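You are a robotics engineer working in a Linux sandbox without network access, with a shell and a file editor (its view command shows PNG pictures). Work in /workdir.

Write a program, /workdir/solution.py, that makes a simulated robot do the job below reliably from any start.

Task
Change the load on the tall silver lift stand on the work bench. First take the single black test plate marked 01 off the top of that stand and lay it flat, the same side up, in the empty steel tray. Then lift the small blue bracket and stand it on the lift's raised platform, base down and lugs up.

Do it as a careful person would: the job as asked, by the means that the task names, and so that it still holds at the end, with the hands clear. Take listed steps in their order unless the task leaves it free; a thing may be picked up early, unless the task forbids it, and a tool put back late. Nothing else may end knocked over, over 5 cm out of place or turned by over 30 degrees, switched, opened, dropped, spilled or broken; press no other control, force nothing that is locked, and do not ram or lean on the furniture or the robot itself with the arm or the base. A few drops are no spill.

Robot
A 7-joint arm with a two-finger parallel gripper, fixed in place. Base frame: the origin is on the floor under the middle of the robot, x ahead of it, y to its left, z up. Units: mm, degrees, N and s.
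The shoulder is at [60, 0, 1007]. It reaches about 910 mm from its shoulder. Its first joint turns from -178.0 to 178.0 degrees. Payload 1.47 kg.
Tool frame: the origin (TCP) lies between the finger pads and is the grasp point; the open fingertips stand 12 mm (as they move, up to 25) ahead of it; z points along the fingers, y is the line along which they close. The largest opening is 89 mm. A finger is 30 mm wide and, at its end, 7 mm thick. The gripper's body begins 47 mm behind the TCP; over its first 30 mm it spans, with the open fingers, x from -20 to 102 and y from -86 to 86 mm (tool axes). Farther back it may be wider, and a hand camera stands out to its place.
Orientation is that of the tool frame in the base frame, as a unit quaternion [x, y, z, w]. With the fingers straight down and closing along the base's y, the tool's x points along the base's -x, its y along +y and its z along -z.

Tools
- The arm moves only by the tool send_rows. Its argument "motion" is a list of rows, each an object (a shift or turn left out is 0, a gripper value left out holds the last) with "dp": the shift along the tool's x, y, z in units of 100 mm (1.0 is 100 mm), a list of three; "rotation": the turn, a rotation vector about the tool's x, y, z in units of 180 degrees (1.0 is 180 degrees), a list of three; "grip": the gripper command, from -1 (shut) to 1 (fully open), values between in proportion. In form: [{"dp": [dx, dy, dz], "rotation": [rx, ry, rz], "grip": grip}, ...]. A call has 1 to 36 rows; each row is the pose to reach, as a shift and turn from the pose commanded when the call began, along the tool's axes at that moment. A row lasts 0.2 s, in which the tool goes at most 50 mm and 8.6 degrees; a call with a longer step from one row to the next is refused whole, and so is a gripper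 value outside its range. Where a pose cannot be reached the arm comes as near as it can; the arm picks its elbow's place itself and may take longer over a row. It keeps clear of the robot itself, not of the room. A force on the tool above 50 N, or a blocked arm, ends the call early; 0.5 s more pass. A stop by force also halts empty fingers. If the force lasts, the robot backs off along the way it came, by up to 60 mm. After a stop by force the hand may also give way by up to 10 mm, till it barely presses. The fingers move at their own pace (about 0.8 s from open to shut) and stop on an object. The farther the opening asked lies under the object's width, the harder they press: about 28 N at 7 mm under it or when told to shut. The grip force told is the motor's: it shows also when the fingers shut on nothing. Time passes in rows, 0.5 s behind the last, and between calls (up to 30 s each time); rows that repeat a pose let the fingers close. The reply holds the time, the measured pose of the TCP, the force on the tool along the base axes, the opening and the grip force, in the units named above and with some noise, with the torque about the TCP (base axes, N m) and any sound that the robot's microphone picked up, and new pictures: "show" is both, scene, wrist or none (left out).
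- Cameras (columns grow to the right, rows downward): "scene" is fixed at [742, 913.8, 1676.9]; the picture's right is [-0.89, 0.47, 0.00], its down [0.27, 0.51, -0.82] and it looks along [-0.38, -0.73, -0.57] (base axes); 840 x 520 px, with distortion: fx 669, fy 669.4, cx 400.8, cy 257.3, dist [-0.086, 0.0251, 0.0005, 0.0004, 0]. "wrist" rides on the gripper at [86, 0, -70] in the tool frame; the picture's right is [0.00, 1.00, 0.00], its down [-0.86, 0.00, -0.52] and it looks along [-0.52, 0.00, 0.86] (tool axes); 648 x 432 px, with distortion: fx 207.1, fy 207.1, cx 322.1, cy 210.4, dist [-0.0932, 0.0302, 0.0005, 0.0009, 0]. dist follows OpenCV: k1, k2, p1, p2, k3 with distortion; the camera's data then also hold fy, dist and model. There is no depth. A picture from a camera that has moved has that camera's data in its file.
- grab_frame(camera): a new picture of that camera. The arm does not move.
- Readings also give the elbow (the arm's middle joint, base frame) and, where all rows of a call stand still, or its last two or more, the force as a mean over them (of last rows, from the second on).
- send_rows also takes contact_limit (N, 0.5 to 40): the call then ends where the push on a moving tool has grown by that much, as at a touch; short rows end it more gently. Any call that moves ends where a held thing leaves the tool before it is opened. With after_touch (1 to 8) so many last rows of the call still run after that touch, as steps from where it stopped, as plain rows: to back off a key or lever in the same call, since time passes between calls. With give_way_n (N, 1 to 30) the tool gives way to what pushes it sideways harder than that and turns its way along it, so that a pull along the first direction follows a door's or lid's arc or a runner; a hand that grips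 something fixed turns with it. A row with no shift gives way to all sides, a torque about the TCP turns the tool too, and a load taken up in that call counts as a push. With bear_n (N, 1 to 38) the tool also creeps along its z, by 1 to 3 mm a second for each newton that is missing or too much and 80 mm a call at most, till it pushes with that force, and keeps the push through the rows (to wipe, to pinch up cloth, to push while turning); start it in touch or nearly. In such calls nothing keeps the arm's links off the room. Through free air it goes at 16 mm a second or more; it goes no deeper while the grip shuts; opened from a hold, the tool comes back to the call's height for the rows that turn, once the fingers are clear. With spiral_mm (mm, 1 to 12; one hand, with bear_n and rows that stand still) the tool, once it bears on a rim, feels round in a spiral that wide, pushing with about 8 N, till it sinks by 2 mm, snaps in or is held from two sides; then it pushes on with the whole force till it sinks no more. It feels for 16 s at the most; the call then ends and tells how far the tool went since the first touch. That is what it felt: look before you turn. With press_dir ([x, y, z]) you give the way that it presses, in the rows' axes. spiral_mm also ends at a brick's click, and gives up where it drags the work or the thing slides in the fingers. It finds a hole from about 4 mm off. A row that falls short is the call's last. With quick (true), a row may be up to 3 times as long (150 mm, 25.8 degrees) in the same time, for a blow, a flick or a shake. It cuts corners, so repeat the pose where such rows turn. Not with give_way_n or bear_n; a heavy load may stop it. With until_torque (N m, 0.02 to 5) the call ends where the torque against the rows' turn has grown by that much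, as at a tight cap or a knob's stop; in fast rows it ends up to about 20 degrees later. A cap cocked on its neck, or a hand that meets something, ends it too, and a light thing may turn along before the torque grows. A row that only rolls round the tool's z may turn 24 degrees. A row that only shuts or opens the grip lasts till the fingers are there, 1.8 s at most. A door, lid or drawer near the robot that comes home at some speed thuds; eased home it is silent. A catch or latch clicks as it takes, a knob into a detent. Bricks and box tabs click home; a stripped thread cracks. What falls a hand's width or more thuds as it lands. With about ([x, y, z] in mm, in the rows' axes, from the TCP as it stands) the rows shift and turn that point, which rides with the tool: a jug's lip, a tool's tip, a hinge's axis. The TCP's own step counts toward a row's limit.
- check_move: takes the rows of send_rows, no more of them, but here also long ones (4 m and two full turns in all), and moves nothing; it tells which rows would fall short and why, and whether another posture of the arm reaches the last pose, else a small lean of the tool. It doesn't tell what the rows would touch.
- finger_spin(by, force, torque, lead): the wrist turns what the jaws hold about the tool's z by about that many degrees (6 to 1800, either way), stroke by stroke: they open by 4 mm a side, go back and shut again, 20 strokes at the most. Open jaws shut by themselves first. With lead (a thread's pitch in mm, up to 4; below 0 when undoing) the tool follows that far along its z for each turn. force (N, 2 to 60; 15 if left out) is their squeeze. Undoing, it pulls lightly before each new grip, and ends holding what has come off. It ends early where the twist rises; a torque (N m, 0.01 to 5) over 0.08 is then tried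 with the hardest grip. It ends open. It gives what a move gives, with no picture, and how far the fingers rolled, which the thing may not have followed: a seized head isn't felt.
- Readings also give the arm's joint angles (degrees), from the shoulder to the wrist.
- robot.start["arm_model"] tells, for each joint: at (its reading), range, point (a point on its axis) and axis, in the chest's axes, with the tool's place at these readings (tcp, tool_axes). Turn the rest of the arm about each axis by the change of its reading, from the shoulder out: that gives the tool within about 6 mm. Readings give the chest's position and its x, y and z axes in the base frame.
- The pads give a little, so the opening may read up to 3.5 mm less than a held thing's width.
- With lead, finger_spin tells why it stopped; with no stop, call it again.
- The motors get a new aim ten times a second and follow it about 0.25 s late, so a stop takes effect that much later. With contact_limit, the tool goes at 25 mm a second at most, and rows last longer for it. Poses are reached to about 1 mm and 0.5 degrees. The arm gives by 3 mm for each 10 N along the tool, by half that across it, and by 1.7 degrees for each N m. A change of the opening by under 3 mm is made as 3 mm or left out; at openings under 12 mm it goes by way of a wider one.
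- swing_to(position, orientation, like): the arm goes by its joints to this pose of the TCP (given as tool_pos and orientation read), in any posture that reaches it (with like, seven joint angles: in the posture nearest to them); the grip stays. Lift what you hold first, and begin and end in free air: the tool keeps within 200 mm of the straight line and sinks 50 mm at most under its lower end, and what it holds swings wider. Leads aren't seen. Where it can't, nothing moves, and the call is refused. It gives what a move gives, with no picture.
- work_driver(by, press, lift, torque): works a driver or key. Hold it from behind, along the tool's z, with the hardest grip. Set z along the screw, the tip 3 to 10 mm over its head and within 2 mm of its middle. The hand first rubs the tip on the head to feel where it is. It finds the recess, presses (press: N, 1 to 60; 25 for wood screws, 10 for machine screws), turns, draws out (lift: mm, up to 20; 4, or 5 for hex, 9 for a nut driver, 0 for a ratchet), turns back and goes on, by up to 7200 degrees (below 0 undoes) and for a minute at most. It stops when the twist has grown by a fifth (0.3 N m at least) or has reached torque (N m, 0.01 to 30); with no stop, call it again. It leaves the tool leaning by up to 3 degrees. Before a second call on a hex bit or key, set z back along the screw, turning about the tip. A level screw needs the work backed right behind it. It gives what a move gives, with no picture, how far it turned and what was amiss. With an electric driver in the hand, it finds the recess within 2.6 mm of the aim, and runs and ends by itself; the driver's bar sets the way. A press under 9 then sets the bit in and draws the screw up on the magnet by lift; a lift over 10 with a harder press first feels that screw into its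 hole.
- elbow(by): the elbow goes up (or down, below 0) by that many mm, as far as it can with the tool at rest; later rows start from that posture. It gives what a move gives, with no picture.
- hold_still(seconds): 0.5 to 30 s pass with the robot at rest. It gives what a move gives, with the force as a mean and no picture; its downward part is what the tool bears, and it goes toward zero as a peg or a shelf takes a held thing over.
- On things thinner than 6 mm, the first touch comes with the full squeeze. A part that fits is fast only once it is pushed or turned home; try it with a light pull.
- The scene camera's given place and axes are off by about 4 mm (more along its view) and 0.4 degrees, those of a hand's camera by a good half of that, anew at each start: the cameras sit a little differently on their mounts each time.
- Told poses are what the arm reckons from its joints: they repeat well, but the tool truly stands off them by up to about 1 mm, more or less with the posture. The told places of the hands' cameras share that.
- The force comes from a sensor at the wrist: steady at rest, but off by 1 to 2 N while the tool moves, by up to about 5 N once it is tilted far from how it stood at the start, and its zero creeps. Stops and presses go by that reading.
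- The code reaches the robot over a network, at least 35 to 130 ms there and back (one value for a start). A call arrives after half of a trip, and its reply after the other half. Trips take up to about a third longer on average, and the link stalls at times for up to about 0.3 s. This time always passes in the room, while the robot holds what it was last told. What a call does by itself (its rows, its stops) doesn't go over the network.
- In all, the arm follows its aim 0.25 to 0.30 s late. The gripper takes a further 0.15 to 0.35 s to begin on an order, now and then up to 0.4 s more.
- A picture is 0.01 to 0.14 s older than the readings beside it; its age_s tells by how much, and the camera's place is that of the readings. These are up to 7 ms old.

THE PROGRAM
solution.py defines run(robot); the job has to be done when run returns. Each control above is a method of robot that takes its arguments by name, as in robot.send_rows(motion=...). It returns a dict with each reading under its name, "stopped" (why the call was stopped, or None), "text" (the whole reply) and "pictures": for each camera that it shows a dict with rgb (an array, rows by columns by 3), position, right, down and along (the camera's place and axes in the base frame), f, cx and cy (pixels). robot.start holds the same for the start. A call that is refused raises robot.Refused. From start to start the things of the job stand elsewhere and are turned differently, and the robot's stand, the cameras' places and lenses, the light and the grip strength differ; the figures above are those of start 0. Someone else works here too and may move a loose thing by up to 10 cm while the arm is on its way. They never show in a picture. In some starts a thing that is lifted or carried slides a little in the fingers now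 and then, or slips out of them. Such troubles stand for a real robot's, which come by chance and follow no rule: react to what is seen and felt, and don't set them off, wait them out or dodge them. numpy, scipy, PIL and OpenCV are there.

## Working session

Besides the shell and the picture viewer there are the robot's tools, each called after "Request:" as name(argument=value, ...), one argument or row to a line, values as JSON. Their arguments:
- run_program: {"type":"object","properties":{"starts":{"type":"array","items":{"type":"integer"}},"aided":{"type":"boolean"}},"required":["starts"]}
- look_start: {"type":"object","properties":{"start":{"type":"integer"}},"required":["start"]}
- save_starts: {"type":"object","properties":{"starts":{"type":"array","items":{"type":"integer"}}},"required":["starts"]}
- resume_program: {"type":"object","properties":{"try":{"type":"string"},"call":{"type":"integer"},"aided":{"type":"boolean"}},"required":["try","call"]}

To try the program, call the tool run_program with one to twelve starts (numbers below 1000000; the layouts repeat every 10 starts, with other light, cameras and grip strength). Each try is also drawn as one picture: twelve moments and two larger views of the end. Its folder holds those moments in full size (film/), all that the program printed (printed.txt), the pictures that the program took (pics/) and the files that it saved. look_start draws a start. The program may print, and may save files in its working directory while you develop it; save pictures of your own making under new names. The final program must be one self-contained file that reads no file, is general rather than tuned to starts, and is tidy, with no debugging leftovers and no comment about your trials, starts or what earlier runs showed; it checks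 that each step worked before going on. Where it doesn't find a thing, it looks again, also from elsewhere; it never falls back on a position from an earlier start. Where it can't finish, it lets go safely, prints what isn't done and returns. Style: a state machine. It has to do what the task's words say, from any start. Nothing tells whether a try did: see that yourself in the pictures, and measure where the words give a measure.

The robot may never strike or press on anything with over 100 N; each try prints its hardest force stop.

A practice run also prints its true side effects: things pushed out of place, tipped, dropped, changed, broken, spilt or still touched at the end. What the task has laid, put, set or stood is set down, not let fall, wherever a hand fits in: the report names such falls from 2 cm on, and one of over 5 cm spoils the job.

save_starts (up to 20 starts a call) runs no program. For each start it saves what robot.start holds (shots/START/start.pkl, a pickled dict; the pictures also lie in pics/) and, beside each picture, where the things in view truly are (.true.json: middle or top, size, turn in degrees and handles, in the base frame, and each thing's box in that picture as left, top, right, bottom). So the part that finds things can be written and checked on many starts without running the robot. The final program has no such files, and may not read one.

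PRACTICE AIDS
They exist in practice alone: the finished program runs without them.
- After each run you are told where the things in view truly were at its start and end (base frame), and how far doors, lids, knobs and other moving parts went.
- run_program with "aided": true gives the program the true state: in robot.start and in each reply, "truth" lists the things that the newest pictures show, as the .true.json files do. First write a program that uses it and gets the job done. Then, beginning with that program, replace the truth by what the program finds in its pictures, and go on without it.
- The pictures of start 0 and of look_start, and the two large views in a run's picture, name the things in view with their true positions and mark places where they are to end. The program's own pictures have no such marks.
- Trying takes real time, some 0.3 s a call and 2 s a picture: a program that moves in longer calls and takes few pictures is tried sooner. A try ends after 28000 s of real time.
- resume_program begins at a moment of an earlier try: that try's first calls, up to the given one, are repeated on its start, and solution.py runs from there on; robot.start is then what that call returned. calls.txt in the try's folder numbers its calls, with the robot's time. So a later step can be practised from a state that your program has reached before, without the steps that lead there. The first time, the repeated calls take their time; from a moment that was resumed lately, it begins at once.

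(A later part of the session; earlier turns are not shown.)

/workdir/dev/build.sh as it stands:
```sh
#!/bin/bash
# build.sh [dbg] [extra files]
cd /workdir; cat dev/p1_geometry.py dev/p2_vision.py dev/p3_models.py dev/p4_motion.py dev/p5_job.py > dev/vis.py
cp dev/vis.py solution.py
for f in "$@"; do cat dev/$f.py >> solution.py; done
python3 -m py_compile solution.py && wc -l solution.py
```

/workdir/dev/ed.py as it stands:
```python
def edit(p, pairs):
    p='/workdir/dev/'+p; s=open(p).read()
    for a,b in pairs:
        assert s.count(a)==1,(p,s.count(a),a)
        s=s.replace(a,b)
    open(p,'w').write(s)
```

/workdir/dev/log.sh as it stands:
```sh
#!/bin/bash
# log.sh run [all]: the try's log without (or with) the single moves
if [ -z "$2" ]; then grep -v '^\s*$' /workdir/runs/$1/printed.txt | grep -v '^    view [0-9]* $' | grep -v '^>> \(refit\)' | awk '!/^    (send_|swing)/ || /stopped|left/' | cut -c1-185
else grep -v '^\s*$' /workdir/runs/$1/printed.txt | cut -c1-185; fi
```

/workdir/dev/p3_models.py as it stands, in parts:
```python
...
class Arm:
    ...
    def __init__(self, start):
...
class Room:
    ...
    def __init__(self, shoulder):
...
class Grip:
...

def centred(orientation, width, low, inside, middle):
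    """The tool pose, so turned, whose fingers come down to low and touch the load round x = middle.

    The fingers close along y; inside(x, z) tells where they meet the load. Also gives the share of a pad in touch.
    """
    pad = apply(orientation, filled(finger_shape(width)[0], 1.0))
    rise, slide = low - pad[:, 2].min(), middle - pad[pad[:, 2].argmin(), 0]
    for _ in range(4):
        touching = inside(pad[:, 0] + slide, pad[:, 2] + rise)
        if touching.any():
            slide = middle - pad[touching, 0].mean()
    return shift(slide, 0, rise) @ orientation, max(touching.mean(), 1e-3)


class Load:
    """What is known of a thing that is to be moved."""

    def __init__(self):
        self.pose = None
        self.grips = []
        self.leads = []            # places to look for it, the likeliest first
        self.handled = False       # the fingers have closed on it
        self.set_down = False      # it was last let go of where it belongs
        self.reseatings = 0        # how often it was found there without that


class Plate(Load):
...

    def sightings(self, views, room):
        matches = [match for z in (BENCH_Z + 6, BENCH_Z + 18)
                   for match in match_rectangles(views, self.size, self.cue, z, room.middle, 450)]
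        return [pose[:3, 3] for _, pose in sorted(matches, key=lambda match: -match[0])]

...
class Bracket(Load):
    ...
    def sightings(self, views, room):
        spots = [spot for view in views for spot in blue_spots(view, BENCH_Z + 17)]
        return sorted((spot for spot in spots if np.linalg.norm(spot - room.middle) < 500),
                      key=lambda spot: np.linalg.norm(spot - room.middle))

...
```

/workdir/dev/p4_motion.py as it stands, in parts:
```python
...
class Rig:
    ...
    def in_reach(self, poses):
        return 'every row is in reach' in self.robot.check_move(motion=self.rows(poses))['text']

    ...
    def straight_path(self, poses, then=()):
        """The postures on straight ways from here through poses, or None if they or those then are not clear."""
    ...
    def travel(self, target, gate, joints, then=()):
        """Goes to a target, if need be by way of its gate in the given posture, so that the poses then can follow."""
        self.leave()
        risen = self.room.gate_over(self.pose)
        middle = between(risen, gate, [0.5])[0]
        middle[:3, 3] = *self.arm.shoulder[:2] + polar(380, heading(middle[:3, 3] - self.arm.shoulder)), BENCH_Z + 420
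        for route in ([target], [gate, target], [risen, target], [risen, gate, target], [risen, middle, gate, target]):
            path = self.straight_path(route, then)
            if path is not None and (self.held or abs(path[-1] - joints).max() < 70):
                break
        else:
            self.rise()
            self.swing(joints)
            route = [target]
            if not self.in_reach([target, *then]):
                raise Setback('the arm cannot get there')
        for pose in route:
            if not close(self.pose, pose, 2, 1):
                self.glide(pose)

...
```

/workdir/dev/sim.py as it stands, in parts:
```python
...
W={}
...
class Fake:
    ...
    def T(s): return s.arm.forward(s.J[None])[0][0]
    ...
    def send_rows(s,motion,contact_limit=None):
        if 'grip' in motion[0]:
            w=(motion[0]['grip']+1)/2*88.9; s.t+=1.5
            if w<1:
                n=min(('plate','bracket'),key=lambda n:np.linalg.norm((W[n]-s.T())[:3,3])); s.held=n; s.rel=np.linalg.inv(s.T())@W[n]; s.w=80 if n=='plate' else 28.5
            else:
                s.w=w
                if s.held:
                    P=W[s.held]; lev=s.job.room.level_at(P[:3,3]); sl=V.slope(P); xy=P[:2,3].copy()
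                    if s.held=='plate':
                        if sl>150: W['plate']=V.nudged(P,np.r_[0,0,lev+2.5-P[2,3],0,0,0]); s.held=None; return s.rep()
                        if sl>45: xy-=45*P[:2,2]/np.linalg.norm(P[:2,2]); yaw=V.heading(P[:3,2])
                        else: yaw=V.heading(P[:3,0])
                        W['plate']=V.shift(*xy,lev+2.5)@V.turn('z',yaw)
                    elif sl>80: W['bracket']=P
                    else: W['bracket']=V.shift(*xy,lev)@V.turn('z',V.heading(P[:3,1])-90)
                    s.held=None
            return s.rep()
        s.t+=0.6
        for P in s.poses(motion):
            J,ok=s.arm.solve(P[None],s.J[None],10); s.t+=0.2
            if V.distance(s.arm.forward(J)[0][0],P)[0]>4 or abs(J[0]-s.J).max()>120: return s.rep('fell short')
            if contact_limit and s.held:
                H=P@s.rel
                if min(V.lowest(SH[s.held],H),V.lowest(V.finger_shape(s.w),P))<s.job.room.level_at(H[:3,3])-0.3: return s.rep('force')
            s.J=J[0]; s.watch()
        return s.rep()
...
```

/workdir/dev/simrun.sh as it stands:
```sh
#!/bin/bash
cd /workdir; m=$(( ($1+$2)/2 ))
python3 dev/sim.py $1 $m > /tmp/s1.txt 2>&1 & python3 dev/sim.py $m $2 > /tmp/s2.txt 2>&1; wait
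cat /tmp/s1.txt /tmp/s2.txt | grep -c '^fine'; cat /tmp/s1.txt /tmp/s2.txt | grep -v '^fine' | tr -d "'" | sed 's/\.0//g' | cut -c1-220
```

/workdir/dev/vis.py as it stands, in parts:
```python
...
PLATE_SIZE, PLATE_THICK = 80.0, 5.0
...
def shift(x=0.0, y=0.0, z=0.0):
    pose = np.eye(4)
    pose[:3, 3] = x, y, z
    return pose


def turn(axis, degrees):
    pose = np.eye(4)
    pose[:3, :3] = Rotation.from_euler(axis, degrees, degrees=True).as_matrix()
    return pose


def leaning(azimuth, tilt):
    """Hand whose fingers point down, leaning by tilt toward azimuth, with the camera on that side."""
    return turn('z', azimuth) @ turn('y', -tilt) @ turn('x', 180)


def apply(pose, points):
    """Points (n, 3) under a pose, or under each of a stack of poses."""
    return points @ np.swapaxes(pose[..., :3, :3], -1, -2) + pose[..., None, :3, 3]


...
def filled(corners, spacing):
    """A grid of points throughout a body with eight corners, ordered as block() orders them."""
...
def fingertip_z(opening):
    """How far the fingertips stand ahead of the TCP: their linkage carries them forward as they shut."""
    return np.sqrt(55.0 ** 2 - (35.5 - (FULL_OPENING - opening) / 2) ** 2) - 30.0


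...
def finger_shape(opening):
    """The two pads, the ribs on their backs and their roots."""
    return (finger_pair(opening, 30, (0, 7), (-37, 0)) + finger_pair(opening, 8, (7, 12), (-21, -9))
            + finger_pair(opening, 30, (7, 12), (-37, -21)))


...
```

```bash
cd /workdir/dev && python3 - <<'EOF'
from ed import edit
s=open('p3_models.py').read()
a=s.index("def centred(orientation"); b=s.index("class Load:")
s=s[:a]+'''def pad_points(tool, width):
    return apply(tool, filled(finger_shape(width)[0], 1.0))


def plate_grips():
    """Grips on two opposite edges; the farther the fingertips reach past the plate, the safer the hold."""
    grips = []
    for tilt, depth, off in itertools.product((-30, -15, 0, 15, *range(30, 66, 5)), (12, 6, -0.4), (0, -18, 18)):
        pad = pad_points(leaning(0, tilt), PLATE_SIZE)
        rise = -PLATE_THICK / 2 - depth - pad[:, 2].min()
        touching = abs(pad[:, 2] + rise) < PLATE_THICK / 2
        tool = shift(off - pad[touching, 0].mean(), 0, rise) @ leaning(0, tilt)
        cost = 0.2 / np.sqrt(touching.mean()) + 0.25 * (12 - depth) + abs(tilt) / 60 + abs(off) / 12
        grips += [Grip(turn('x', flip) @ turn('z', yaw) @ tool, PLATE_SIZE, 85.8, cost)
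                  for flip in (0, 180) for yaw in range(0, 360, 90)]
    return grips


def bracket_grips():
    """Grips aimed at the middle of the lugs, closing on their faces or, less gladly, on their narrow flanks."""
    grips = []
    for tilt, depth in itertools.product((-30, -15, 0, 15, *range(30, 60, 5), *range(60, 171, 10)), (14, 10, 5, 0)):
        for width, height, yaws in ((28, 23, (0, 180)), (30, 26, (90, 270))):
            tool = shift(z=height) @ leaning(0, tilt) @ shift(z=depth - fingertip_z(width))
            x, _, z = pad_points(tool, width).T
            if width == 28:
                share = np.mean((z < 23) & (abs(x) < 15) | (np.hypot(x, z - 23) < 15))
            else:
                share = np.mean((z < 23) & (abs(abs(x) - 10.5) < 3.5)) * (z.min() > 9)
            if share > 0.02:
                cost = 0.5 / np.sqrt(share) + abs(tilt) / 60 + (14 - depth) / 15 + (width > 28)
                grips += [Grip(turn('z', yaw) @ tool, width, 46.0, cost) for yaw in yaws]
    return grips


'''+s[b:]
a=s.index("    def __init__(self):\n        super().__init__()\n        for tilt, depth"); b=s.index("    def sightings(self, views, room):\n        matches")
s=s[:a]+"    def __init__(self):\n        super().__init__(plate_grips())\n\n"+s[b:]
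a=s.index("    def __init__(self):\n        super().__init__()\n        for tilt, low"); b=s.index("    def sightings(self, views, room):\n        spots")
s=s[:a]+"    def __init__(self):\n        super().__init__(bracket_grips())\n\n"+s[b:]
s=s.replace("""    def __init__(self):
        self.pose = None
        self.grips = []
""","""    def __init__(self, grips):
        self.grips = grips
        self.pose = None
""")
open('p3_models.py','w').write(s)
edit('p4_motion.py',[("            if not self.in_reach([target, *then]):","            if self.straight_path(route, then) is None:")])
edit('sim.py',[("n=min(('plate','bracket'),key=lambda n:np.linalg.norm((W[n]-s.T())[:3,3]))","n='plate' if s.job.load is s.job.plate else 'bracket'")])
EOF
cd ..; dev/build.sh dbg; dev/simrun.sh 0 130
```

```text
1581 solution.py
114
BAD 3 8 bracket tray [-319, 235] 174 131 465 True 3 120 8.3 0 0 (1.4, hand, PICK, [215, 447, 942]) []
BAD 11 1 bracket lift [-90, 45] -128 131 551 False 7 34 7.6 0 0 (30.4, hand, INSPECT, [433, 343, 1034]) [GAVE UP, PICK: there is no way to grip the blue bracket]
BAD 16 5 plate lift [-8, 106] -118 180 687 False 7 75 12.8 22 0 (25.2, hand, INSPECT, [405, 504, 1082]) [GAVE UP, PICK: there is no way to grip the test plate]
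BAD 17 7 bracket lift [-81, -42] -150 131 563 False 7 83 13.6 27 0 (43.6, hand, INSPECT, [458, 361, 1127]) [GAVE UP, PICK: there is no way to grip the blue bracket]
BAD 30 0 plate lift [-58, 121] 94 0 688 True 1 47 3.7 0 0 (0.5, hand, LOWER, [324, 382, 925]) [CARRY: there is no clear way there]
BAD 39 9 bracket tray [-163, 162] 162 90 483 False 7 29 6.1 0 0 (51.1, hand, INSPECT, [345, 419, 1027]) [GAVE UP, PICK: there is no way to grip the blue bracket]
BAD 46 5 plate lift [-62, 83] -138 0 631 False 7 53 11.6 9 0 (36.3, hand, INSPECT, [424, 468, 1123]) [GAVE UP, PICK: there is no way to grip the test plate]
BAD 55 9 bracket any [-395, -117] -50 131 320 True 3 132 8 5 0 (1.5, hand, LOWER, [491, 86, 930]) []
BAD 61 4 bracket any [-220, 141] 109 90 482 False 7 29 5.3 0 0 (64.8, hand, INSPECT, [320, 433, 1024]) [GAVE UP, PICK: there is no way to grip the blue bracket]
BAD 67 8 bracket lift [-90, -67] 168 90 661 False 7 61 8.4 8 0 (35.7, hand, INSPECT, [670, 337, 1168]) [GAVE UP, PICK: there is no way to grip the blue bracket]
BAD 68 5 plate any [-412, 12] 17 180 281 True 3 117 9 0 0 (-6.3, hand, CHECK, [330, 381, 920]) []
BAD 69 0 bracket tray [-306, 26] 125 90 437 False 7 29 4.9 0 0 (83.9, hand, INSPECT, [339, 276, 1021]) [GAVE UP, PICK: there is no way to grip the blue bracket]
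BAD 95 5 bracket any [-400, -74] 101 90 313 True 2 97 6 5 0 (1.5, hand, LOWER, [420, 242, 928]) [CARRY: the arm cannot get there]
BAD 97 1 bracket any [-359, -27] -104 90 304 False 7 45 5.2 0 0 (99, ) [GAVE UP, PICK: there is no way to grip the blue bracket]
BAD 127 5 bracket any [-126, 287] -30 90 616 True 2 113 6.9 12 0 (1.5, hand, LOWER, [436, 210, 928]) [CARRY: the arm cannot get there]
BAD 129 5 bracket lift [9, 106] -128 90 703 False 1 27 8.1 3 0 (1.8, hand, PICK, [442, 549, 926]) [CARRY: there is no clear way there, GAVE UP]
```

```bash
cd /workdir/dev && python3 - <<'EOF'
from ed import edit
edit('p3_models.py',[("itertools.product((-30, -15, 0, 15, *range(30, 66, 5)), (12, 6, -0.4), (0, -18, 18))","itertools.product((*range(-60, 30, 15), *range(30, 66, 5)), (12, 6, -0.4), (0, -18, 18))"),
("itertools.product((-30, -15, 0, 15, *range(30, 60, 5), *range(60, 171, 10)), (14, 10, 5, 0))","itertools.product((*range(-170, 171, 10), 35, 45, 55), (14, 10, 5, 0))"),
("* (z.min() > 9)","* (not np.any((z < 9) & (abs(x) < 16)))")])
EOF
cd ..; dev/build.sh dbg; (for s in 39 69 97 61 67 11; do python3 dev/sim.py $s $((s+1)); done | cut -c1-150 > /tmp/s3.txt &)
```

```text
1581 solution.py
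```

Request:
run_program(
  starts=[1,12,17,13],
  aided=true,
)

```text
start 1: the program ran to its end; ended at 201 s after 130 calls; force stops 0; side effects: none; picture: runs/013_start1/film.png
truly, at the start (base frame, mm): black test plate middle [561.0, 408.0, 1216.0], turned -43.0 degrees; parts tray top [214.0, 302.0, 903.0], turned 30.0 degrees; small blue bracket middle [332.0, 133.0, 919.0], turned 26.0 degrees; lift platen top top [561.0, 408.0, 1213.0], turned -45.0 degrees; lift platen middle [561.0, 408.0, 1181.0], slid to 100.0 (shut 0.0, open 100.0)
truly, at the end (base frame, mm): black test plate middle [215.0, 302.0, 906.0], turned 30.0 degrees; parts tray top [214.0, 302.0, 903.0], turned 30.0 degrees; small blue bracket middle [561.0, 409.0, 1232.0], turned -135.0 degrees; lift platen top top [561.0, 408.0, 1213.0], turned -45.0 degrees; lift platen middle [561.0, 408.0, 1181.0], slid to 99.7 (shut 0.0, open 100.0)
truly, parts that move: lift platen slides from 0 (shut) to 100 (open) mm: 100 at the start, 99.7 to 100 on the way, 99.7 at the end; air start button slides from 0 (shut) to 3 (open) mm: -0 at the start, -0 to -0 on the way, -0 at the end; air vent button slides from 0 (shut) to 3 (open) mm: -0 at the start, -0 to -0 on the way, -0 at the end; lift lever turns from -25 (shut) to 25 (open) degrees: 25 at the start, 25 to 25 on the way, 25 at the end

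start 12: the program ran to its end; ended at 194 s after 125 calls; force stops 0; side effects: none; picture: runs/013_start12/film.png
truly, at the start (base frame, mm): black test plate middle [526.0, 443.0, 1216.0], turned -43.0 degrees; parts tray top [327.0, 314.0, 903.0], turned 141.0 degrees; small blue bracket middle [407.0, 91.0, 919.0], turned 141.0 degrees; lift platen top top [526.0, 443.0, 1213.0], turned -45.0 degrees; lift platen middle [526.0, 443.0, 1181.0], slid to 100.0 (shut 0.0, open 100.0)
truly, at the end (base frame, mm): black test plate middle [327.0, 313.0, 906.0], turned 50.0 degrees; parts tray top [326.0, 314.0, 903.0], turned 141.0 degrees; small blue bracket middle [526.0, 442.0, 1232.0], turned -136.0 degrees; lift platen top top [526.0, 443.0, 1213.0], turned -45.0 degrees; lift platen middle [526.0, 443.0, 1181.0], slid to 99.6 (shut 0.0, open 100.0)
truly, parts that move: lift platen slides from 0 (shut) to 100 (open) mm: 100 at the start, 99.6 to 100 on the way, 99.6 at the end; air start button slides from 0 (shut) to 3 (open) mm: -0 at the start, -0 to -0 on the way, -0 at the end; air vent button slides from 0 (shut) to 3 (open) mm: -0 at the start, -0 to -0 on the way, -0 at the end; lift lever turns from -25 (shut) to 25 (open) degrees: 25 at the start, 25 to 25 on the way, 25 at the end

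start 17: the program ran to its end; ended at 134 s after 81 calls; force stops 0; side effects: none; picture: runs/013_start17/film.png
truly, at the start (base frame, mm): black test plate middle [491.0, 478.0, 1216.0], turned -43.0 degrees; parts tray top [290.0, 266.0, 903.0], turned 53.0 degrees; small blue bracket middle [472.0, -52.0, 919.0], turned -61.0 degrees; lift platen top top [491.0, 478.0, 1213.0], turned -45.0 degrees; lift platen middle [491.0, 478.0, 1181.0], slid to 100.0 (shut 0.0, open 100.0)
truly, at the end (base frame, mm): black test plate middle [290.0, 267.0, 906.0], turned -127.0 degrees; parts tray top [290.0, 266.0, 903.0], turned 53.0 degrees; small blue bracket middle [491.0, 479.0, 1232.0], turned 45.0 degrees; lift platen top top [491.0, 478.0, 1213.0], turned -45.0 degrees; lift platen middle [491.0, 478.0, 1181.0], slid to 99.8 (shut 0.0, open 100.0)
truly, parts that move: lift platen slides from 0 (shut) to 100 (open) mm: 100 at the start, 99.8 to 100 on the way, 99.8 at the end; air start button slides from 0 (shut) to 3 (open) mm: -0 at the start, -0 to -0 on the way, -0 at the end; air vent button slides from 0 (shut) to 3 (open) mm: -0 at the start, -0 to -0 on the way, -0 at the end; lift lever turns from -25 (shut) to 25 (open) degrees: 25 at the start, 25 to 25 on the way, 25 at the end

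start 13: the program ran to its end; ended at 153 s after 104 calls; force stops 0; side effects: none; picture: runs/013_start13/film.png
truly, at the start (base frame, mm): black test plate middle [491.0, 478.0, 1216.0], turned -43.0 degrees; parts tray top [254.0, 459.0, 903.0], turned 58.0 degrees; small blue bracket middle [394.0, 180.0, 919.0], turned 42.0 degrees; lift platen top top [491.0, 478.0, 1213.0], turned -45.0 degrees
truly, at the end (base frame, mm): black test plate middle [254.0, 459.0, 906.0], turned -32.0 degrees; parts tray top [254.0, 459.0, 903.0], turned 58.0 degrees; small blue bracket middle [490.0, 478.0, 1232.0], turned 46.0 degrees; lift platen top top [491.0, 478.0, 1213.0], turned -45.0 degrees; lift platen middle [491.0, 478.0, 1181.0], slid to 99.6 (shut 0.0, open 100.0)
truly, parts that move: lift platen slides from 0 (shut) to 100 (open) mm: 100 at the start, 99.6 to 100 on the way, 99.6 at the end; air start button slides from 0 (shut) to 3 (open) mm: -0 at the start, -0 to -0 on the way, -0 at the end; air vent button slides from 0 (shut) to 3 (open) mm: -0 at the start, -0 to -0 on the way, -0 at the end; lift lever turns from -25 (shut) to 25 (open) degrees: 25 at the start, 25 to 25 on the way, 25 at the end; pusher slides from 0 (shut) to 112 (open) mm: 0 at the start, 0 to 0 on the way, 0 at the end
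```

```bash
cd /workdir && ls runs | tail -20 && cat /tmp/s3.txt | head -60 && wc -l dev/p*.py
```

```text
007_start3
008_start0
008_start4
008_start5
008_start6
009_start3
010_start0
010_start4
010_start5
010_start6
011_start1
011_start2
011_start7
011_start8
011_start9
012_start1
013_start1
013_start12
013_start13
013_start17
BAD 39 9 bracket tray [-163.0, 162.0] 162 90 483 False 7 29 6.2 0 0 (51.1, 'hand', 'INSPECT', [345.0, 419.0, 1027.0]) ['GAVE UP', 'PICK: there is no w
BAD 69 0 bracket tray [-306.0, 26.0] 125 90 437 False 7 29 4.9 0 0 (83.9, 'hand', 'INSPECT', [339.0, 276.0, 1021.0]) ['GAVE UP', 'PICK: there is no wa
fine 97 1 bracket any [-359.0, -27.0] -104 90 304 True 1 46 2.0 0 0 (2.1, 'load', 'LOWER', [551.0, 397.0, 1242.0]) []
BAD 61 4 bracket any [-220.0, 141.0] 109 90 482 False 7 29 5.7 0 0 (64.8, 'hand', 'INSPECT', [320.0, 433.0, 1024.0]) ['GAVE UP', 'PICK: there is no wa
BAD 67 8 bracket lift [-90.0, -67.0] 168 90 661 False 7 61 8.5 8 0 (35.7, 'hand', 'INSPECT', [670.0, 337.0, 1168.0]) ['GAVE UP', 'PICK: there is no wa
fine 11 1 bracket lift [-90.0, 45.0] -128 131 551 True 2 85 4.7 0 0 (0.3, 'hand', 'LOWER', [490.0, 89.0, 926.0]) []
  179 dev/p1_geometry.py
  282 dev/p2_vision.py
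  375 dev/p3_models.py
  325 dev/p4_motion.py
  349 dev/p5_job.py
    8 dev/pv.py
 1518 total
```

```bash
cd /workdir && for r in 013_start1 013_start12; do echo "=== $r"; dev/log.sh $r | cut -c1-220; done
```

```text
=== 013_start1
>> survey
<< survey cpu 3.8 the test plate [ 561.1  408.6 1215.5] yaw 47.2 slope 0.0 TRUE [561.0, 408.0, 1216.0] -43.0 tilt 0 [1213.0, 1218.0]
   tray [214.2 302.7 900. ] yaw 29.8 slope 0.0  TRUE [214.0, 302.0, 903.0] 30.0 tilt None None lift [ 561.1  408.6 1213. ] yaw 47.2 slope 0.0
>> pick
   PLAN pick az 47 tilt 30 width 80.0 at [-2.7  0.   6.3] cost 1.35 J [ 34.  -8.   0.  88.   7.  71. -13.]
      fit refit_load colour support 0.97 seen 1.00 moved [0.3 0.1]
<< refit_load cpu 0.1 the test plate [ 560.9  408.4 1215.5] yaw 47.1 slope 0.0 TRUE [561.0, 408.0, 1216.0] -43.0 tilt 0 [1213.0, 1218.0]
      fit refit_load colour support 0.99 seen 1.00 moved [0.9 0.1]
<< refit_load cpu 0.1 the test plate [ 560.8  407.5 1215.7] yaw 47.1 slope 0.0 TRUE [561.0, 408.0, 1216.0] -43.0 tilt 0 [1213.0, 1218.0]
    send_ n=4 t=26.9 p=[559.3, 404.8, 1242.2] F=[0.1, -0.3, -0.1] w=86.0 J=[19, 18, 26, 61, -5, 72, -5] L=100.0 stopped in row 4: the force on the tool changed by
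<< pick cpu 4.2 the test plate [ 560.8  407.5 1215.7] yaw 47.1 slope 0.0 TRUE [476.0, 315.0, 1254.0] -43.0 tilt 4 [1249.0, 1259.0]
>> carry
   PLAN place final True [215.6 300.8 924.5] az 120 tilt 30 cost 0.48 J [ 47. -37.  -3. 134.  28.  76. -80.]
      fit look colour support 0.81 seen 0.71 moved [0.8 2.7]
    view 005 held [214.3 302.8 946.4] yaw 120.1 slope 3.0 change [[-0.1, -0.0, -0.8], [-0.0, 2.7, -0.0]] TRUE [215.0, 303.0, 944.0] 30.0 tilt 3 [939.0, 949.0]
      fit refit_tray yellow support 1.00 seen 0.58 moved [0.9 0.1]
   tray [214.5 301.8 900. ] yaw 30.0 slope 0.0  TRUE [214.0, 302.0, 903.0] 30.0 tilt None None lift [ 560.8  407.5 1213.2] yaw 47.1 slope 0.0
<< carry cpu 0.4 the test plate [ 560.8  407.5 1215.7] yaw 47.1 slope 0.0 TRUE [215.0, 302.0, 945.0] 30.0 tilt 6 [938.0, 952.0]
>> lower
    send_ n=18 t=50.4 p=[216.9, 300.0, 925.4] F=[-0.2, -0.2, 1.0] w=79.9 J=[36, -30, 9, 156, 46, 54, -104] L=99.9 stopped in row 11: the force on the tool changed b
    send_ n=12 t=52.9 p=[216.8, 299.7, 925.5] F=[-0.2, -0.4, 0.7] w=79.9 J=[36, -30, 9, 156, 46, 54, -104] L=99.9 stopped in row 6: the force on the tool changed by
<< lower cpu 0.0 the test plate [214.5 301.8 905.5] yaw 120.0 slope 0.0 TRUE [215.0, 302.0, 906.0] 30.0 tilt 0 [904.0, 909.0]
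>> check
      fit check colour support 1.00 seen 1.00 moved [0.1 0. ]
      fit refit_tray yellow support 1.00 seen 0.76 moved [0.6 0. ]
   tray [213.9 302.1 900. ] yaw 30.0 slope 0.0  TRUE [214.0, 302.0, 903.0] 30.0 tilt None None lift [ 560.8  407.5 1213.2] yaw 47.1 slope 0.0
<< check cpu 0.2 the test plate [214.4 301.9 905.5] yaw 119.9 slope 0.0 TRUE [215.0, 302.0, 906.0] 30.0 tilt 0 [904.0, 909.0]
>> inspect
      match_bracket 0.92 [331.9 133.3 900. ] yaw 26.6 slope 0.0
<< inspect cpu 1.2 the blue bracket [331.9 133.3 900. ] yaw 26.6 slope 0.0 TRUE [332.0, 133.0, 919.0] 26.0 tilt 0 [900.0, 938.0]
>> pick
   PLAN pick az 27 tilt 35 width 28 at [-6.2  0.  31.8] cost 2.64 J [  75.  -42.  -20.  130.  146.  -62. -141.]
      fit refit_load warmth support 0.00 seen 1.00 moved [3.7 6.7]
<< refit_load cpu 0.1 the blue bracket [331.9 133.3 900. ] yaw 26.6 slope 0.0 TRUE [356.0, 88.0, 919.0] 5.0 tilt 0 [900.0, 938.0]
<< pick cpu 3.2 the blue bracket [331.9 133.3 900. ] yaw 26.6 slope 0.0 TRUE [356.0, 88.0, 919.0] 5.0 tilt 0 [900.0, 938.0]
PICK: the blue bracket is not where it was
>> inspect
      match_bracket 0.84 [355.5  88.  900. ] yaw 5.1 slope 0.0
<< inspect cpu 1.4 the blue bracket [355.5  88.  900. ] yaw 5.1 slope 0.0 TRUE [356.0, 88.0, 919.0] 5.0 tilt 0 [900.0, 938.0]
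>> inspect
      match_bracket 0.89 [354.9  88.3 900. ] yaw 4.9 slope 0.0
<< inspect cpu 1.3 the blue bracket [354.9  88.3 900. ] yaw 4.9 slope 0.0 TRUE [356.0, 88.0, 919.0] 5.0 tilt 0 [900.0, 938.0]
>> pick
   PLAN pick az -175 tilt 40 width 28 at [ 6.9 -0.  31.2] cost 2.60 J [ 120.  -42.  -78.   93.  -13.  126. -133.]
      fit refit_load warmth support 0.96 seen 1.00 moved [0.8 0.2]
<< refit_load cpu 0.1 the blue bracket [355.7  88.7 900. ] yaw 4.8 slope 0.0 TRUE [356.0, 88.0, 919.0] 5.0 tilt 0 [900.0, 938.0]
    send_ n=13 t=128.2 p=[362.9, 88.9, 994.3] F=[0.0, 0.9, 0.1] w=0.0 J=[117, -49, -82, 109, -21, 113, -134] L=99.9 stopped in row 12: the held thing left the tool; t
<< pick cpu 3.1 the blue bracket [355.7  88.7 900. ] yaw 4.8 slope 0.0 TRUE [356.0, 87.0, 919.0] 4.0 tilt 0 [900.0, 938.0]
PICK: the blue bracket left the fingers
>> inspect
      match_bracket 0.80 [355.2  87.4 900. ] yaw 3.9 slope 0.0
<< inspect cpu 1.3 the blue bracket [355.2  87.4 900. ] yaw 3.9 slope 0.0 TRUE [356.0, 87.0, 919.0] 4.0 tilt 0 [900.0, 938.0]
>> pick
   PLAN pick az -176 tilt 40 width 28 at [ 6.9 -0.  31.2] cost 3.04 J [ 119.  -43.  -78.   93.  -13.  126. -132.]
      fit refit_load warmth support 0.96 seen 1.00 moved [0.8 0.3]
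<< refit_load cpu 0.1 the blue bracket [356.   87.8 900. ] yaw 4.2 slope 0.0 TRUE [356.0, 87.0, 919.0] 4.0 tilt 0 [900.0, 938.0]
<< pick cpu 3.3 the blue bracket [356.   87.8 900. ] yaw 4.2 slope 0.0 TRUE [356.0, 88.0, 984.0] 3.0 tilt 0 [965.0, 1003.0]
>> carry
   PLAN place final True [ 555.5  402.7 1245.1] az 47 tilt 40 cost 0.62 J [ 34. -15.  -0.  97.  10.  59. -16.]
      fit look warmth support 1.00 seen 0.40 moved [1.9 0.1]
    view 018 held [ 474.7  317.  1257.3] yaw -132.6 slope 0.1 change [[-1.2, -0.0, 1.5], [-0.0, 0.1, 0.0]] TRUE [475.0, 317.0, 1275.0] -133.0 tilt 0 [1256.0, 1294.0]
      fit refit_platform colour support 0.98 seen 1.00 moved [1.2 2. ]
   tray [213.9 302.1 900. ] yaw 30.0 slope 0.0  TRUE [214.0, 302.0, 903.0] 30.0 tilt None None lift [ 561.2  408.5 1213.7] yaw 45.1 slope 0.0
<< carry cpu 0.4 the blue bracket [356.   87.8 900. ] yaw 4.2 slope 0.0 TRUE [562.0, 409.0, 1264.0] -135.0 tilt 0 [1245.0, 1283.0]
>> lower
    send_ n=17 t=184.5 p=[555.3, 403.8, 1244.1] F=[-0.2, -0.3, -0.8] w=28.0 J=[63, 7, -28, 81, 12, 53, -13] L=99.9 stopped in row 10: the force on the tool changed b
    send_ n=12 t=187.1 p=[555.5, 404.0, 1244.2] F=[0.4, 0.0, -0.5] w=28.0 J=[63, 7, -28, 81, 12, 53, -13] L=99.7 stopped in row 6: the force on the tool changed by
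<< lower cpu 0.0 the blue bracket [ 561.2  408.5 1213.7] yaw -134.9 slope 0.0 TRUE [561.0, 409.0, 1232.0] -135.0 tilt 0 [1213.0, 1251.0]
>> check
      fit check warmth support 0.89 seen 1.00 moved [1.4 0.1]
<< check cpu 0.2 the blue bracket [ 560.3  409.1 1212.9] yaw -135.0 slope 0.0 TRUE [561.0, 409.0, 1232.0] -135.0 tilt 0 [1213.0, 1251.0]
>> review
      fit refit_tray yellow support 1.00 seen 1.00 moved [0.2 0.1]
   tray [214.1 302.2 900. ] yaw 29.8 slope 0.0  TRUE [214.0, 302.0, 903.0] 30.0 tilt None None lift [ 561.2  408.5 1213.7] yaw 45.1 slope 0.0
      fit review colour support 0.98 seen 1.00 moved [0.2 0.3]
      fit review warmth support 0.92 seen 1.00 moved [1.4 0.5]
<< review cpu 0.3 the blue bracket [ 560.3  409.1 1212.9] yaw -135.0 slope 0.0 TRUE [561.0, 409.0, 1232.0] -135.0 tilt 0 [1213.0, 1251.0]
 END {'SURVEY': 1, 'INSPECT': 4, 'PICK': 4, 'CARRY': 2, 'LOWER': 2, 'CHECK': 2, 'REVIEW': 1} todo []                                                                                     
=== 013_start12
>> survey
<< survey cpu 3.8 the test plate [ 526.3  443.  1214.6] yaw 46.5 slope 0.0 TRUE [526.0, 443.0, 1216.0] -43.0 tilt 0 [1213.0, 1218.0]
   tray [325.1 315.7 900. ] yaw 140.6 slope 0.0  TRUE [327.0, 314.0, 903.0] 141.0 tilt None None lift [ 526.3  443.  1212.1] yaw 46.5 slope 0.0
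>> pick
   PLAN pick az 46 tilt 30 width 80.0 at [-2.7  0.   6.3] cost 1.28 J [ 42. -10.   0.  90.   2.  70.  -5.]
      fit refit_load colour support 0.97 seen 1.00 moved [0.3 0.1]
<< refit_load cpu 0.1 the test plate [ 525.9  442.9 1214.6] yaw 46.4 slope 0.0 TRUE [526.0, 443.0, 1216.0] -43.0 tilt 0 [1213.0, 1218.0]
      fit refit_load colour support 0.98 seen 1.00 moved [1.5 0.3]
<< refit_load cpu 0.1 the test plate [ 524.9  443.  1215.6] yaw 46.7 slope 0.0 TRUE [526.0, 443.0, 1216.0] -43.0 tilt 0 [1213.0, 1218.0]
    send_ n=7 t=32.8 p=[523.3, 441.8, 1252.6] F=[-0.1, 0.2, -0.4] w=10.4 J=[37, 18, 9, 58, -2, 74, -2] L=99.9 stopped in row 7: the held thing left the tool; th
<< pick cpu 4.3 the test plate [ 524.9  443.  1215.6] yaw 46.7 slope 0.0 TRUE [530.0, 446.0, 1216.0] -42.0 tilt 0 [1213.0, 1218.0]
PICK: the test plate left the fingers
>> inspect
      fit recognise colour support 0.97 seen 1.00 moved [0.1 0.2]
<< inspect cpu 1.5 the test plate [ 529.1  445.7 1215.6] yaw 47.9 slope 0.0 TRUE [530.0, 446.0, 1216.0] -42.0 tilt 0 [1213.0, 1218.0]
>> pick
   PLAN pick az 48 tilt 30 width 80.0 at [-2.7  0.   6.3] cost 1.46 J [41. -9.  0. 89.  3. 70. -7.]
      fit refit_load colour support 0.95 seen 1.00 moved [0.8 0.1]
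<< refit_load cpu 0.1 the test plate [ 529.9  445.5 1215.6] yaw 47.8 slope 0.0 TRUE [530.0, 446.0, 1216.0] -42.0 tilt 0 [1213.0, 1218.0]
      fit refit_load colour support 0.99 seen 1.00 moved [0.8 0.1]
<< refit_load cpu 0.1 the test plate [ 529.2  445.8 1215.3] yaw 47.7 slope 0.0 TRUE [530.0, 446.0, 1216.0] -42.0 tilt 0 [1213.0, 1218.0]
    send_ n=7 t=58.4 p=[527.6, 444.4, 1250.9] F=[-0.1, 0.4, -0.2] w=69.2 J=[37, 18, 8, 58, -1, 74, -3] L=99.7 stopped in row 7: the held thing left the tool; th
<< pick cpu 3.3 the test plate [ 529.2  445.8 1215.3] yaw 47.7 slope 0.0 TRUE [531.0, 447.0, 1216.0] -42.0 tilt 0 [1213.0, 1218.0]
PICK: the test plate left the fingers
>> inspect
      fit recognise colour support 0.97 seen 1.00 moved [0.2 0. ]
<< inspect cpu 1.4 the test plate [ 530.1  447.  1215.6] yaw 47.6 slope 0.0 TRUE [531.0, 447.0, 1216.0] -42.0 tilt 0 [1213.0, 1218.0]
>> pick
   PLAN pick az 48 tilt 35 width 80.0 at [-2.   0.   6.7] cost 1.42 J [ 41. -12.   0.  95.   4.  62.  -7.]
      fit refit_load colour support 0.93 seen 1.00 moved [0.7 0.1]
<< refit_load cpu 0.1 the test plate [ 530.7  447.1 1215.6] yaw 47.5 slope 0.0 TRUE [531.0, 447.0, 1216.0] -42.0 tilt 0 [1213.0, 1218.0]
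      fit refit_load colour support 0.99 seen 1.00 moved [0.6 0. ]
<< refit_load cpu 0.1 the test plate [ 530.1  447.2 1215.4] yaw 47.5 slope 0.0 TRUE [531.0, 447.0, 1216.0] -42.0 tilt 0 [1213.0, 1218.0]
<< pick cpu 3.2 the test plate [ 530.1  447.2 1215.4] yaw 47.5 slope 0.0 TRUE [446.0, 357.0, 1243.0] -42.0 tilt 9 [1234.0, 1252.0]
>> carry
   PLAN place final True [326.8 313.6 924.8] az 141 tilt 35 cost 0.57 J [  33.   -8.   -2.  108.   33.   92. -112.]
    send_ n=19 t=90.5 p=[335.0, 315.5, 1006.6] F=[-0.3, 0.2, -0.4] w=22.6 J=[50, -7, -18, 122, 33, 76, -114] L=99.7 stopped in row 17: the held thing left the tool; t
<< carry cpu 0.3 the test plate [ 530.1  447.2 1215.4] yaw 47.5 slope 0.0 TRUE [351.0, 333.0, 917.0] 43.0 tilt 14 [904.0, 930.0]
CARRY: the test plate left the fingers
>> inspect
      fit refit_tray yellow support 0.82 seen 0.87 moved [2.6 0.1]
   tray [326.6 313.5 900. ] yaw 140.7 slope 0.0  TRUE [327.0, 314.0, 903.0] 141.0 tilt None None lift [ 524.9  443.  1213.1] yaw 46.7 slope 0.0
<< inspect cpu 1.3 the test plate [350.3 331.9 916.3] yaw 43.2 slope 14.5 TRUE [351.0, 332.0, 917.0] 44.0 tilt 14 [904.0, 930.0]
>> pick
   PLAN pick az 45 tilt -1 width 80.0 at [1.2 0.  4.3] cost 0.91 J [ 43.  -7.   4. 103.   2.  85.   3.]
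      fit refit_load colour support 1.00 seen 1.00 moved [0.4 0.1]
<< refit_load cpu 0.1 the test plate [349.9 332.1 916.3] yaw 43.1 slope 14.5 TRUE [351.0, 332.0, 917.0] 44.0 tilt 14 [904.0, 930.0]
<< pick cpu 1.4 the test plate [349.9 332.1 916.3] yaw 43.1 slope 14.5 TRUE [352.0, 331.0, 981.0] 44.0 tilt 14 [967.0, 994.0]
>> carry
   PLAN place final True [327.7 314.3 922.6] az 50 tilt -15 cost 0.18 J [ 50.   1.   0.  92.  -1. 102.  -1.]
      fit look colour support 0.91 seen 0.77 moved [1.4 0.5]
    view 016 held [327.4 314.7 948.7] yaw 50.4 slope 0.8 change [[-0.9, 0.0, 1.0], [0.0, -0.5, -0.0]] TRUE [328.0, 314.0, 948.0] 51.0 tilt 1 [945.0, 952.0]
      fit refit_tray yellow support 0.52 seen 0.70 moved [1.1 0.2]
   tray [326.6 313.5 900. ] yaw 140.7 slope 0.0  TRUE [326.0, 314.0, 903.0] 141.0 tilt None None lift [ 524.9  443.  1213.1] yaw 46.7 slope 0.0
<< carry cpu 0.5 the test plate [349.9 332.1 916.3] yaw 43.1 slope 14.5 TRUE [328.0, 314.0, 948.0] 51.0 tilt 1 [945.0, 952.0]
>> find_tray
      fit look colour support 0.93 seen 0.77 moved [0.8 0.3]
    view 017 held [326.6 313.8 983. ] yaw 50.8 slope 0.2 change [[0.7, 0.0, -0.5], [-0.0, 0.3, 0.0]] TRUE [328.0, 314.0, 983.0] 51.0 tilt 1 [980.0, 986.0]
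      fit refit_tray yellow support 0.78 seen 0.70 moved [0.8 0.1]
   tray [325.9 313.2 900. ] yaw 140.6 slope 0.0  TRUE [326.0, 314.0, 903.0] 141.0 tilt None None lift [ 524.9  443.  1213.1] yaw 46.7 slope 0.0
<< find_tray cpu 0.1 the test plate [349.9 332.1 916.3] yaw 43.1 slope 14.5 TRUE [328.0, 314.0, 983.0] 51.0 tilt 1 [980.0, 986.0]
   tray [325.9 313.2 900. ] yaw 140.6 slope 0.0  TRUE [326.0, 314.0, 903.0] 141.0 tilt None None lift [ 524.9  443.  1213.1] yaw 46.7 slope 0.0
>> carry
   PLAN place final True [326.8 313.7 922.6] az 50 tilt -15 cost 0.12 J [ 46.   1.   4.  92.  -1. 102.  -0.]
      fit look colour support 0.91 seen 0.76 moved [1.3 1.5]
    view 018 held [325.9 313.9 946.7] yaw 50.8 slope 1.8 change [[-1.1, 0.0, -0.9], [-0.0, 1.5, -0.0]] TRUE [327.0, 313.0, 946.0] 51.0 tilt 3 [941.0, 951.0]
      fit refit_tray yellow support 0.62 seen 0.70 moved [0.7 0. ]
   tray [325.9 313.2 900. ] yaw 140.6 slope 0.0  TRUE [326.0, 314.0, 903.0] 141.0 tilt None None lift [ 524.9  443.  1213.1] yaw 46.7 slope 0.0
<< carry cpu 0.6 the test plate [349.9 332.1 916.3] yaw 43.1 slope 14.5 TRUE [326.0, 313.0, 946.0] 51.0 tilt 1 [942.0, 949.0]
>> lower
    send_ n=18 t=129.8 p=[326.3, 313.4, 923.4] F=[-0.3, -0.2, 0.5] w=79.9 J=[24, 3, 27, 120, -2, 72, 1] L=99.7 stopped in row 10: the force on the tool changed b
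    send_ n=13 t=132.2 p=[326.4, 313.6, 923.3] F=[-0.2, -0.3, 0.3] w=79.9 J=[24, 3, 27, 120, -2, 72, 1] L=99.7 stopped in row 5: the force on the tool changed by
<< lower cpu 0.0 the test plate [325.9 313.2 905.5] yaw 50.6 slope 0.0 TRUE [327.0, 313.0, 906.0] 50.0 tilt 0 [904.0, 909.0]
>> check
      fit check colour support 1.00 seen 1.00 moved [0.8 0.4]
      fit refit_tray yellow support 0.89 seen 0.93 moved [0.1 0. ]
   tray [325.8 313.1 900. ] yaw 140.6 slope 0.0  TRUE [326.0, 314.0, 903.0] 141.0 tilt None None lift [ 524.9  443.  1213.1] yaw 46.7 slope 0.0
<< check cpu 0.1 the test plate [325.7 312.4 905.5] yaw 50.2 slope 0.0 TRUE [327.0, 313.0, 906.0] 50.0 tilt 0 [904.0, 909.0]
>> inspect
      match_bracket 0.85 [406.8  90.7 900. ] yaw 140.9 slope 0.0
<< inspect cpu 1.2 the blue bracket [406.8  90.7 900. ] yaw 140.9 slope 0.0 TRUE [407.0, 91.0, 919.0] 141.0 tilt 0 [900.0, 938.0]
>> pick
   PLAN pick az -39 tilt 35 width 28 at [ 6.2 -0.  31.8] cost 2.06 J [ 32. -36.   3. 135. -33.  73.  81.]
      fit refit_load warmth support 0.97 seen 1.00 moved [0.6 0.5]
<< refit_load cpu 0.1 the blue bracket [407.1  91.2 900. ] yaw 140.4 slope 0.0 TRUE [407.0, 91.0, 919.0] 141.0 tilt 0 [900.0, 938.0]
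<< pick cpu 2.7 the blue bracket [407.1  91.2 900. ] yaw 140.4 slope 0.0 TRUE [407.0, 91.0, 985.0] 141.0 tilt 1 [965.0, 1004.0]
>> carry
   PLAN place final True [ 520.6  438.7 1245.5] az 47 tilt 35 cost 0.44 J [ 42. -12.   0.  91.   3.  67.  -5.]
      fit look warmth support 0.98 seen 0.41 moved [0.4 0.9]
    view 023 held [ 440.2  351.4 1255.2] yaw -133.4 slope 0.6 change [[-0.4, -0.0, 0.2], [0.0, 0.9, 0.0]] TRUE [441.0, 351.0, 1273.0] -133.0 tilt 0 [1254.0, 1293.0]
      fit refit_platform colour support 0.99 seen 1.00 moved [0.8 1.9]
   tray [325.8 313.1 900. ] yaw 140.6 slope 0.0  TRUE [326.0, 314.0, 903.0] 141.0 tilt None None lift [ 525.4  442.6 1213.4] yaw 44.8 slope 0.0
<< carry cpu 0.4 the blue bracket [407.1  91.2 900. ] yaw 140.4 slope 0.0 TRUE [526.0, 443.0, 1264.0] -135.0 tilt 1 [1244.0, 1283.0]
>> lower
    send_ n=18 t=178.6 p=[520.8, 438.5, 1246.0] F=[-0.2, 0.1, -0.1] w=28.1 J=[24, 10, 22, 74, -4, 61, 1] L=99.6 stopped in row 11: the force on the tool changed b
    send_ n=12 t=181.2 p=[520.9, 438.2, 1246.2] F=[0.0, 0.0, -0.2] w=28.1 J=[24, 10, 22, 74, -4, 61, 1] L=99.6 stopped in row 6: the force on the tool changed by
<< lower cpu 0.0 the blue bracket [ 525.4  442.6 1213.4] yaw -135.2 slope 0.0 TRUE [526.0, 442.0, 1232.0] -136.0 tilt 0 [1213.0, 1251.0]
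>> check
      fit check warmth support 0.93 seen 1.00 moved [0.5 0.3]
<< check cpu 0.2 the blue bracket [ 525.4  442.5 1213.9] yaw -135.5 slope 0.0 TRUE [526.0, 442.0, 1232.0] -136.0 tilt 0 [1213.0, 1251.0]
>> review
      fit refit_tray yellow support 1.00 seen 1.00 moved [2.6 0.1]
   tray [325.  315.6 900. ] yaw 140.5 slope 0.0  TRUE [326.0, 314.0, 903.0] 141.0 tilt None None lift [ 525.4  442.6 1213.4] yaw 44.8 slope 0.0
      fit review colour support 1.00 seen 1.00 moved [1.8 0.4]
      fit review warmth support 0.88 seen 1.00 moved [0.9 0. ]
<< review cpu 0.3 the blue bracket [ 525.4  442.5 1213.9] yaw -135.5 slope 0.0 TRUE [526.0, 442.0, 1232.0] -136.0 tilt 0 [1213.0, 1251.0]
 END {'SURVEY': 1, 'INSPECT': 4, 'PICK': 5, 'CARRY': 4, 'FIND_TRAY': 1, 'LOWER': 2, 'CHECK': 2, 'REVIEW': 1} todo []                                                                     
```

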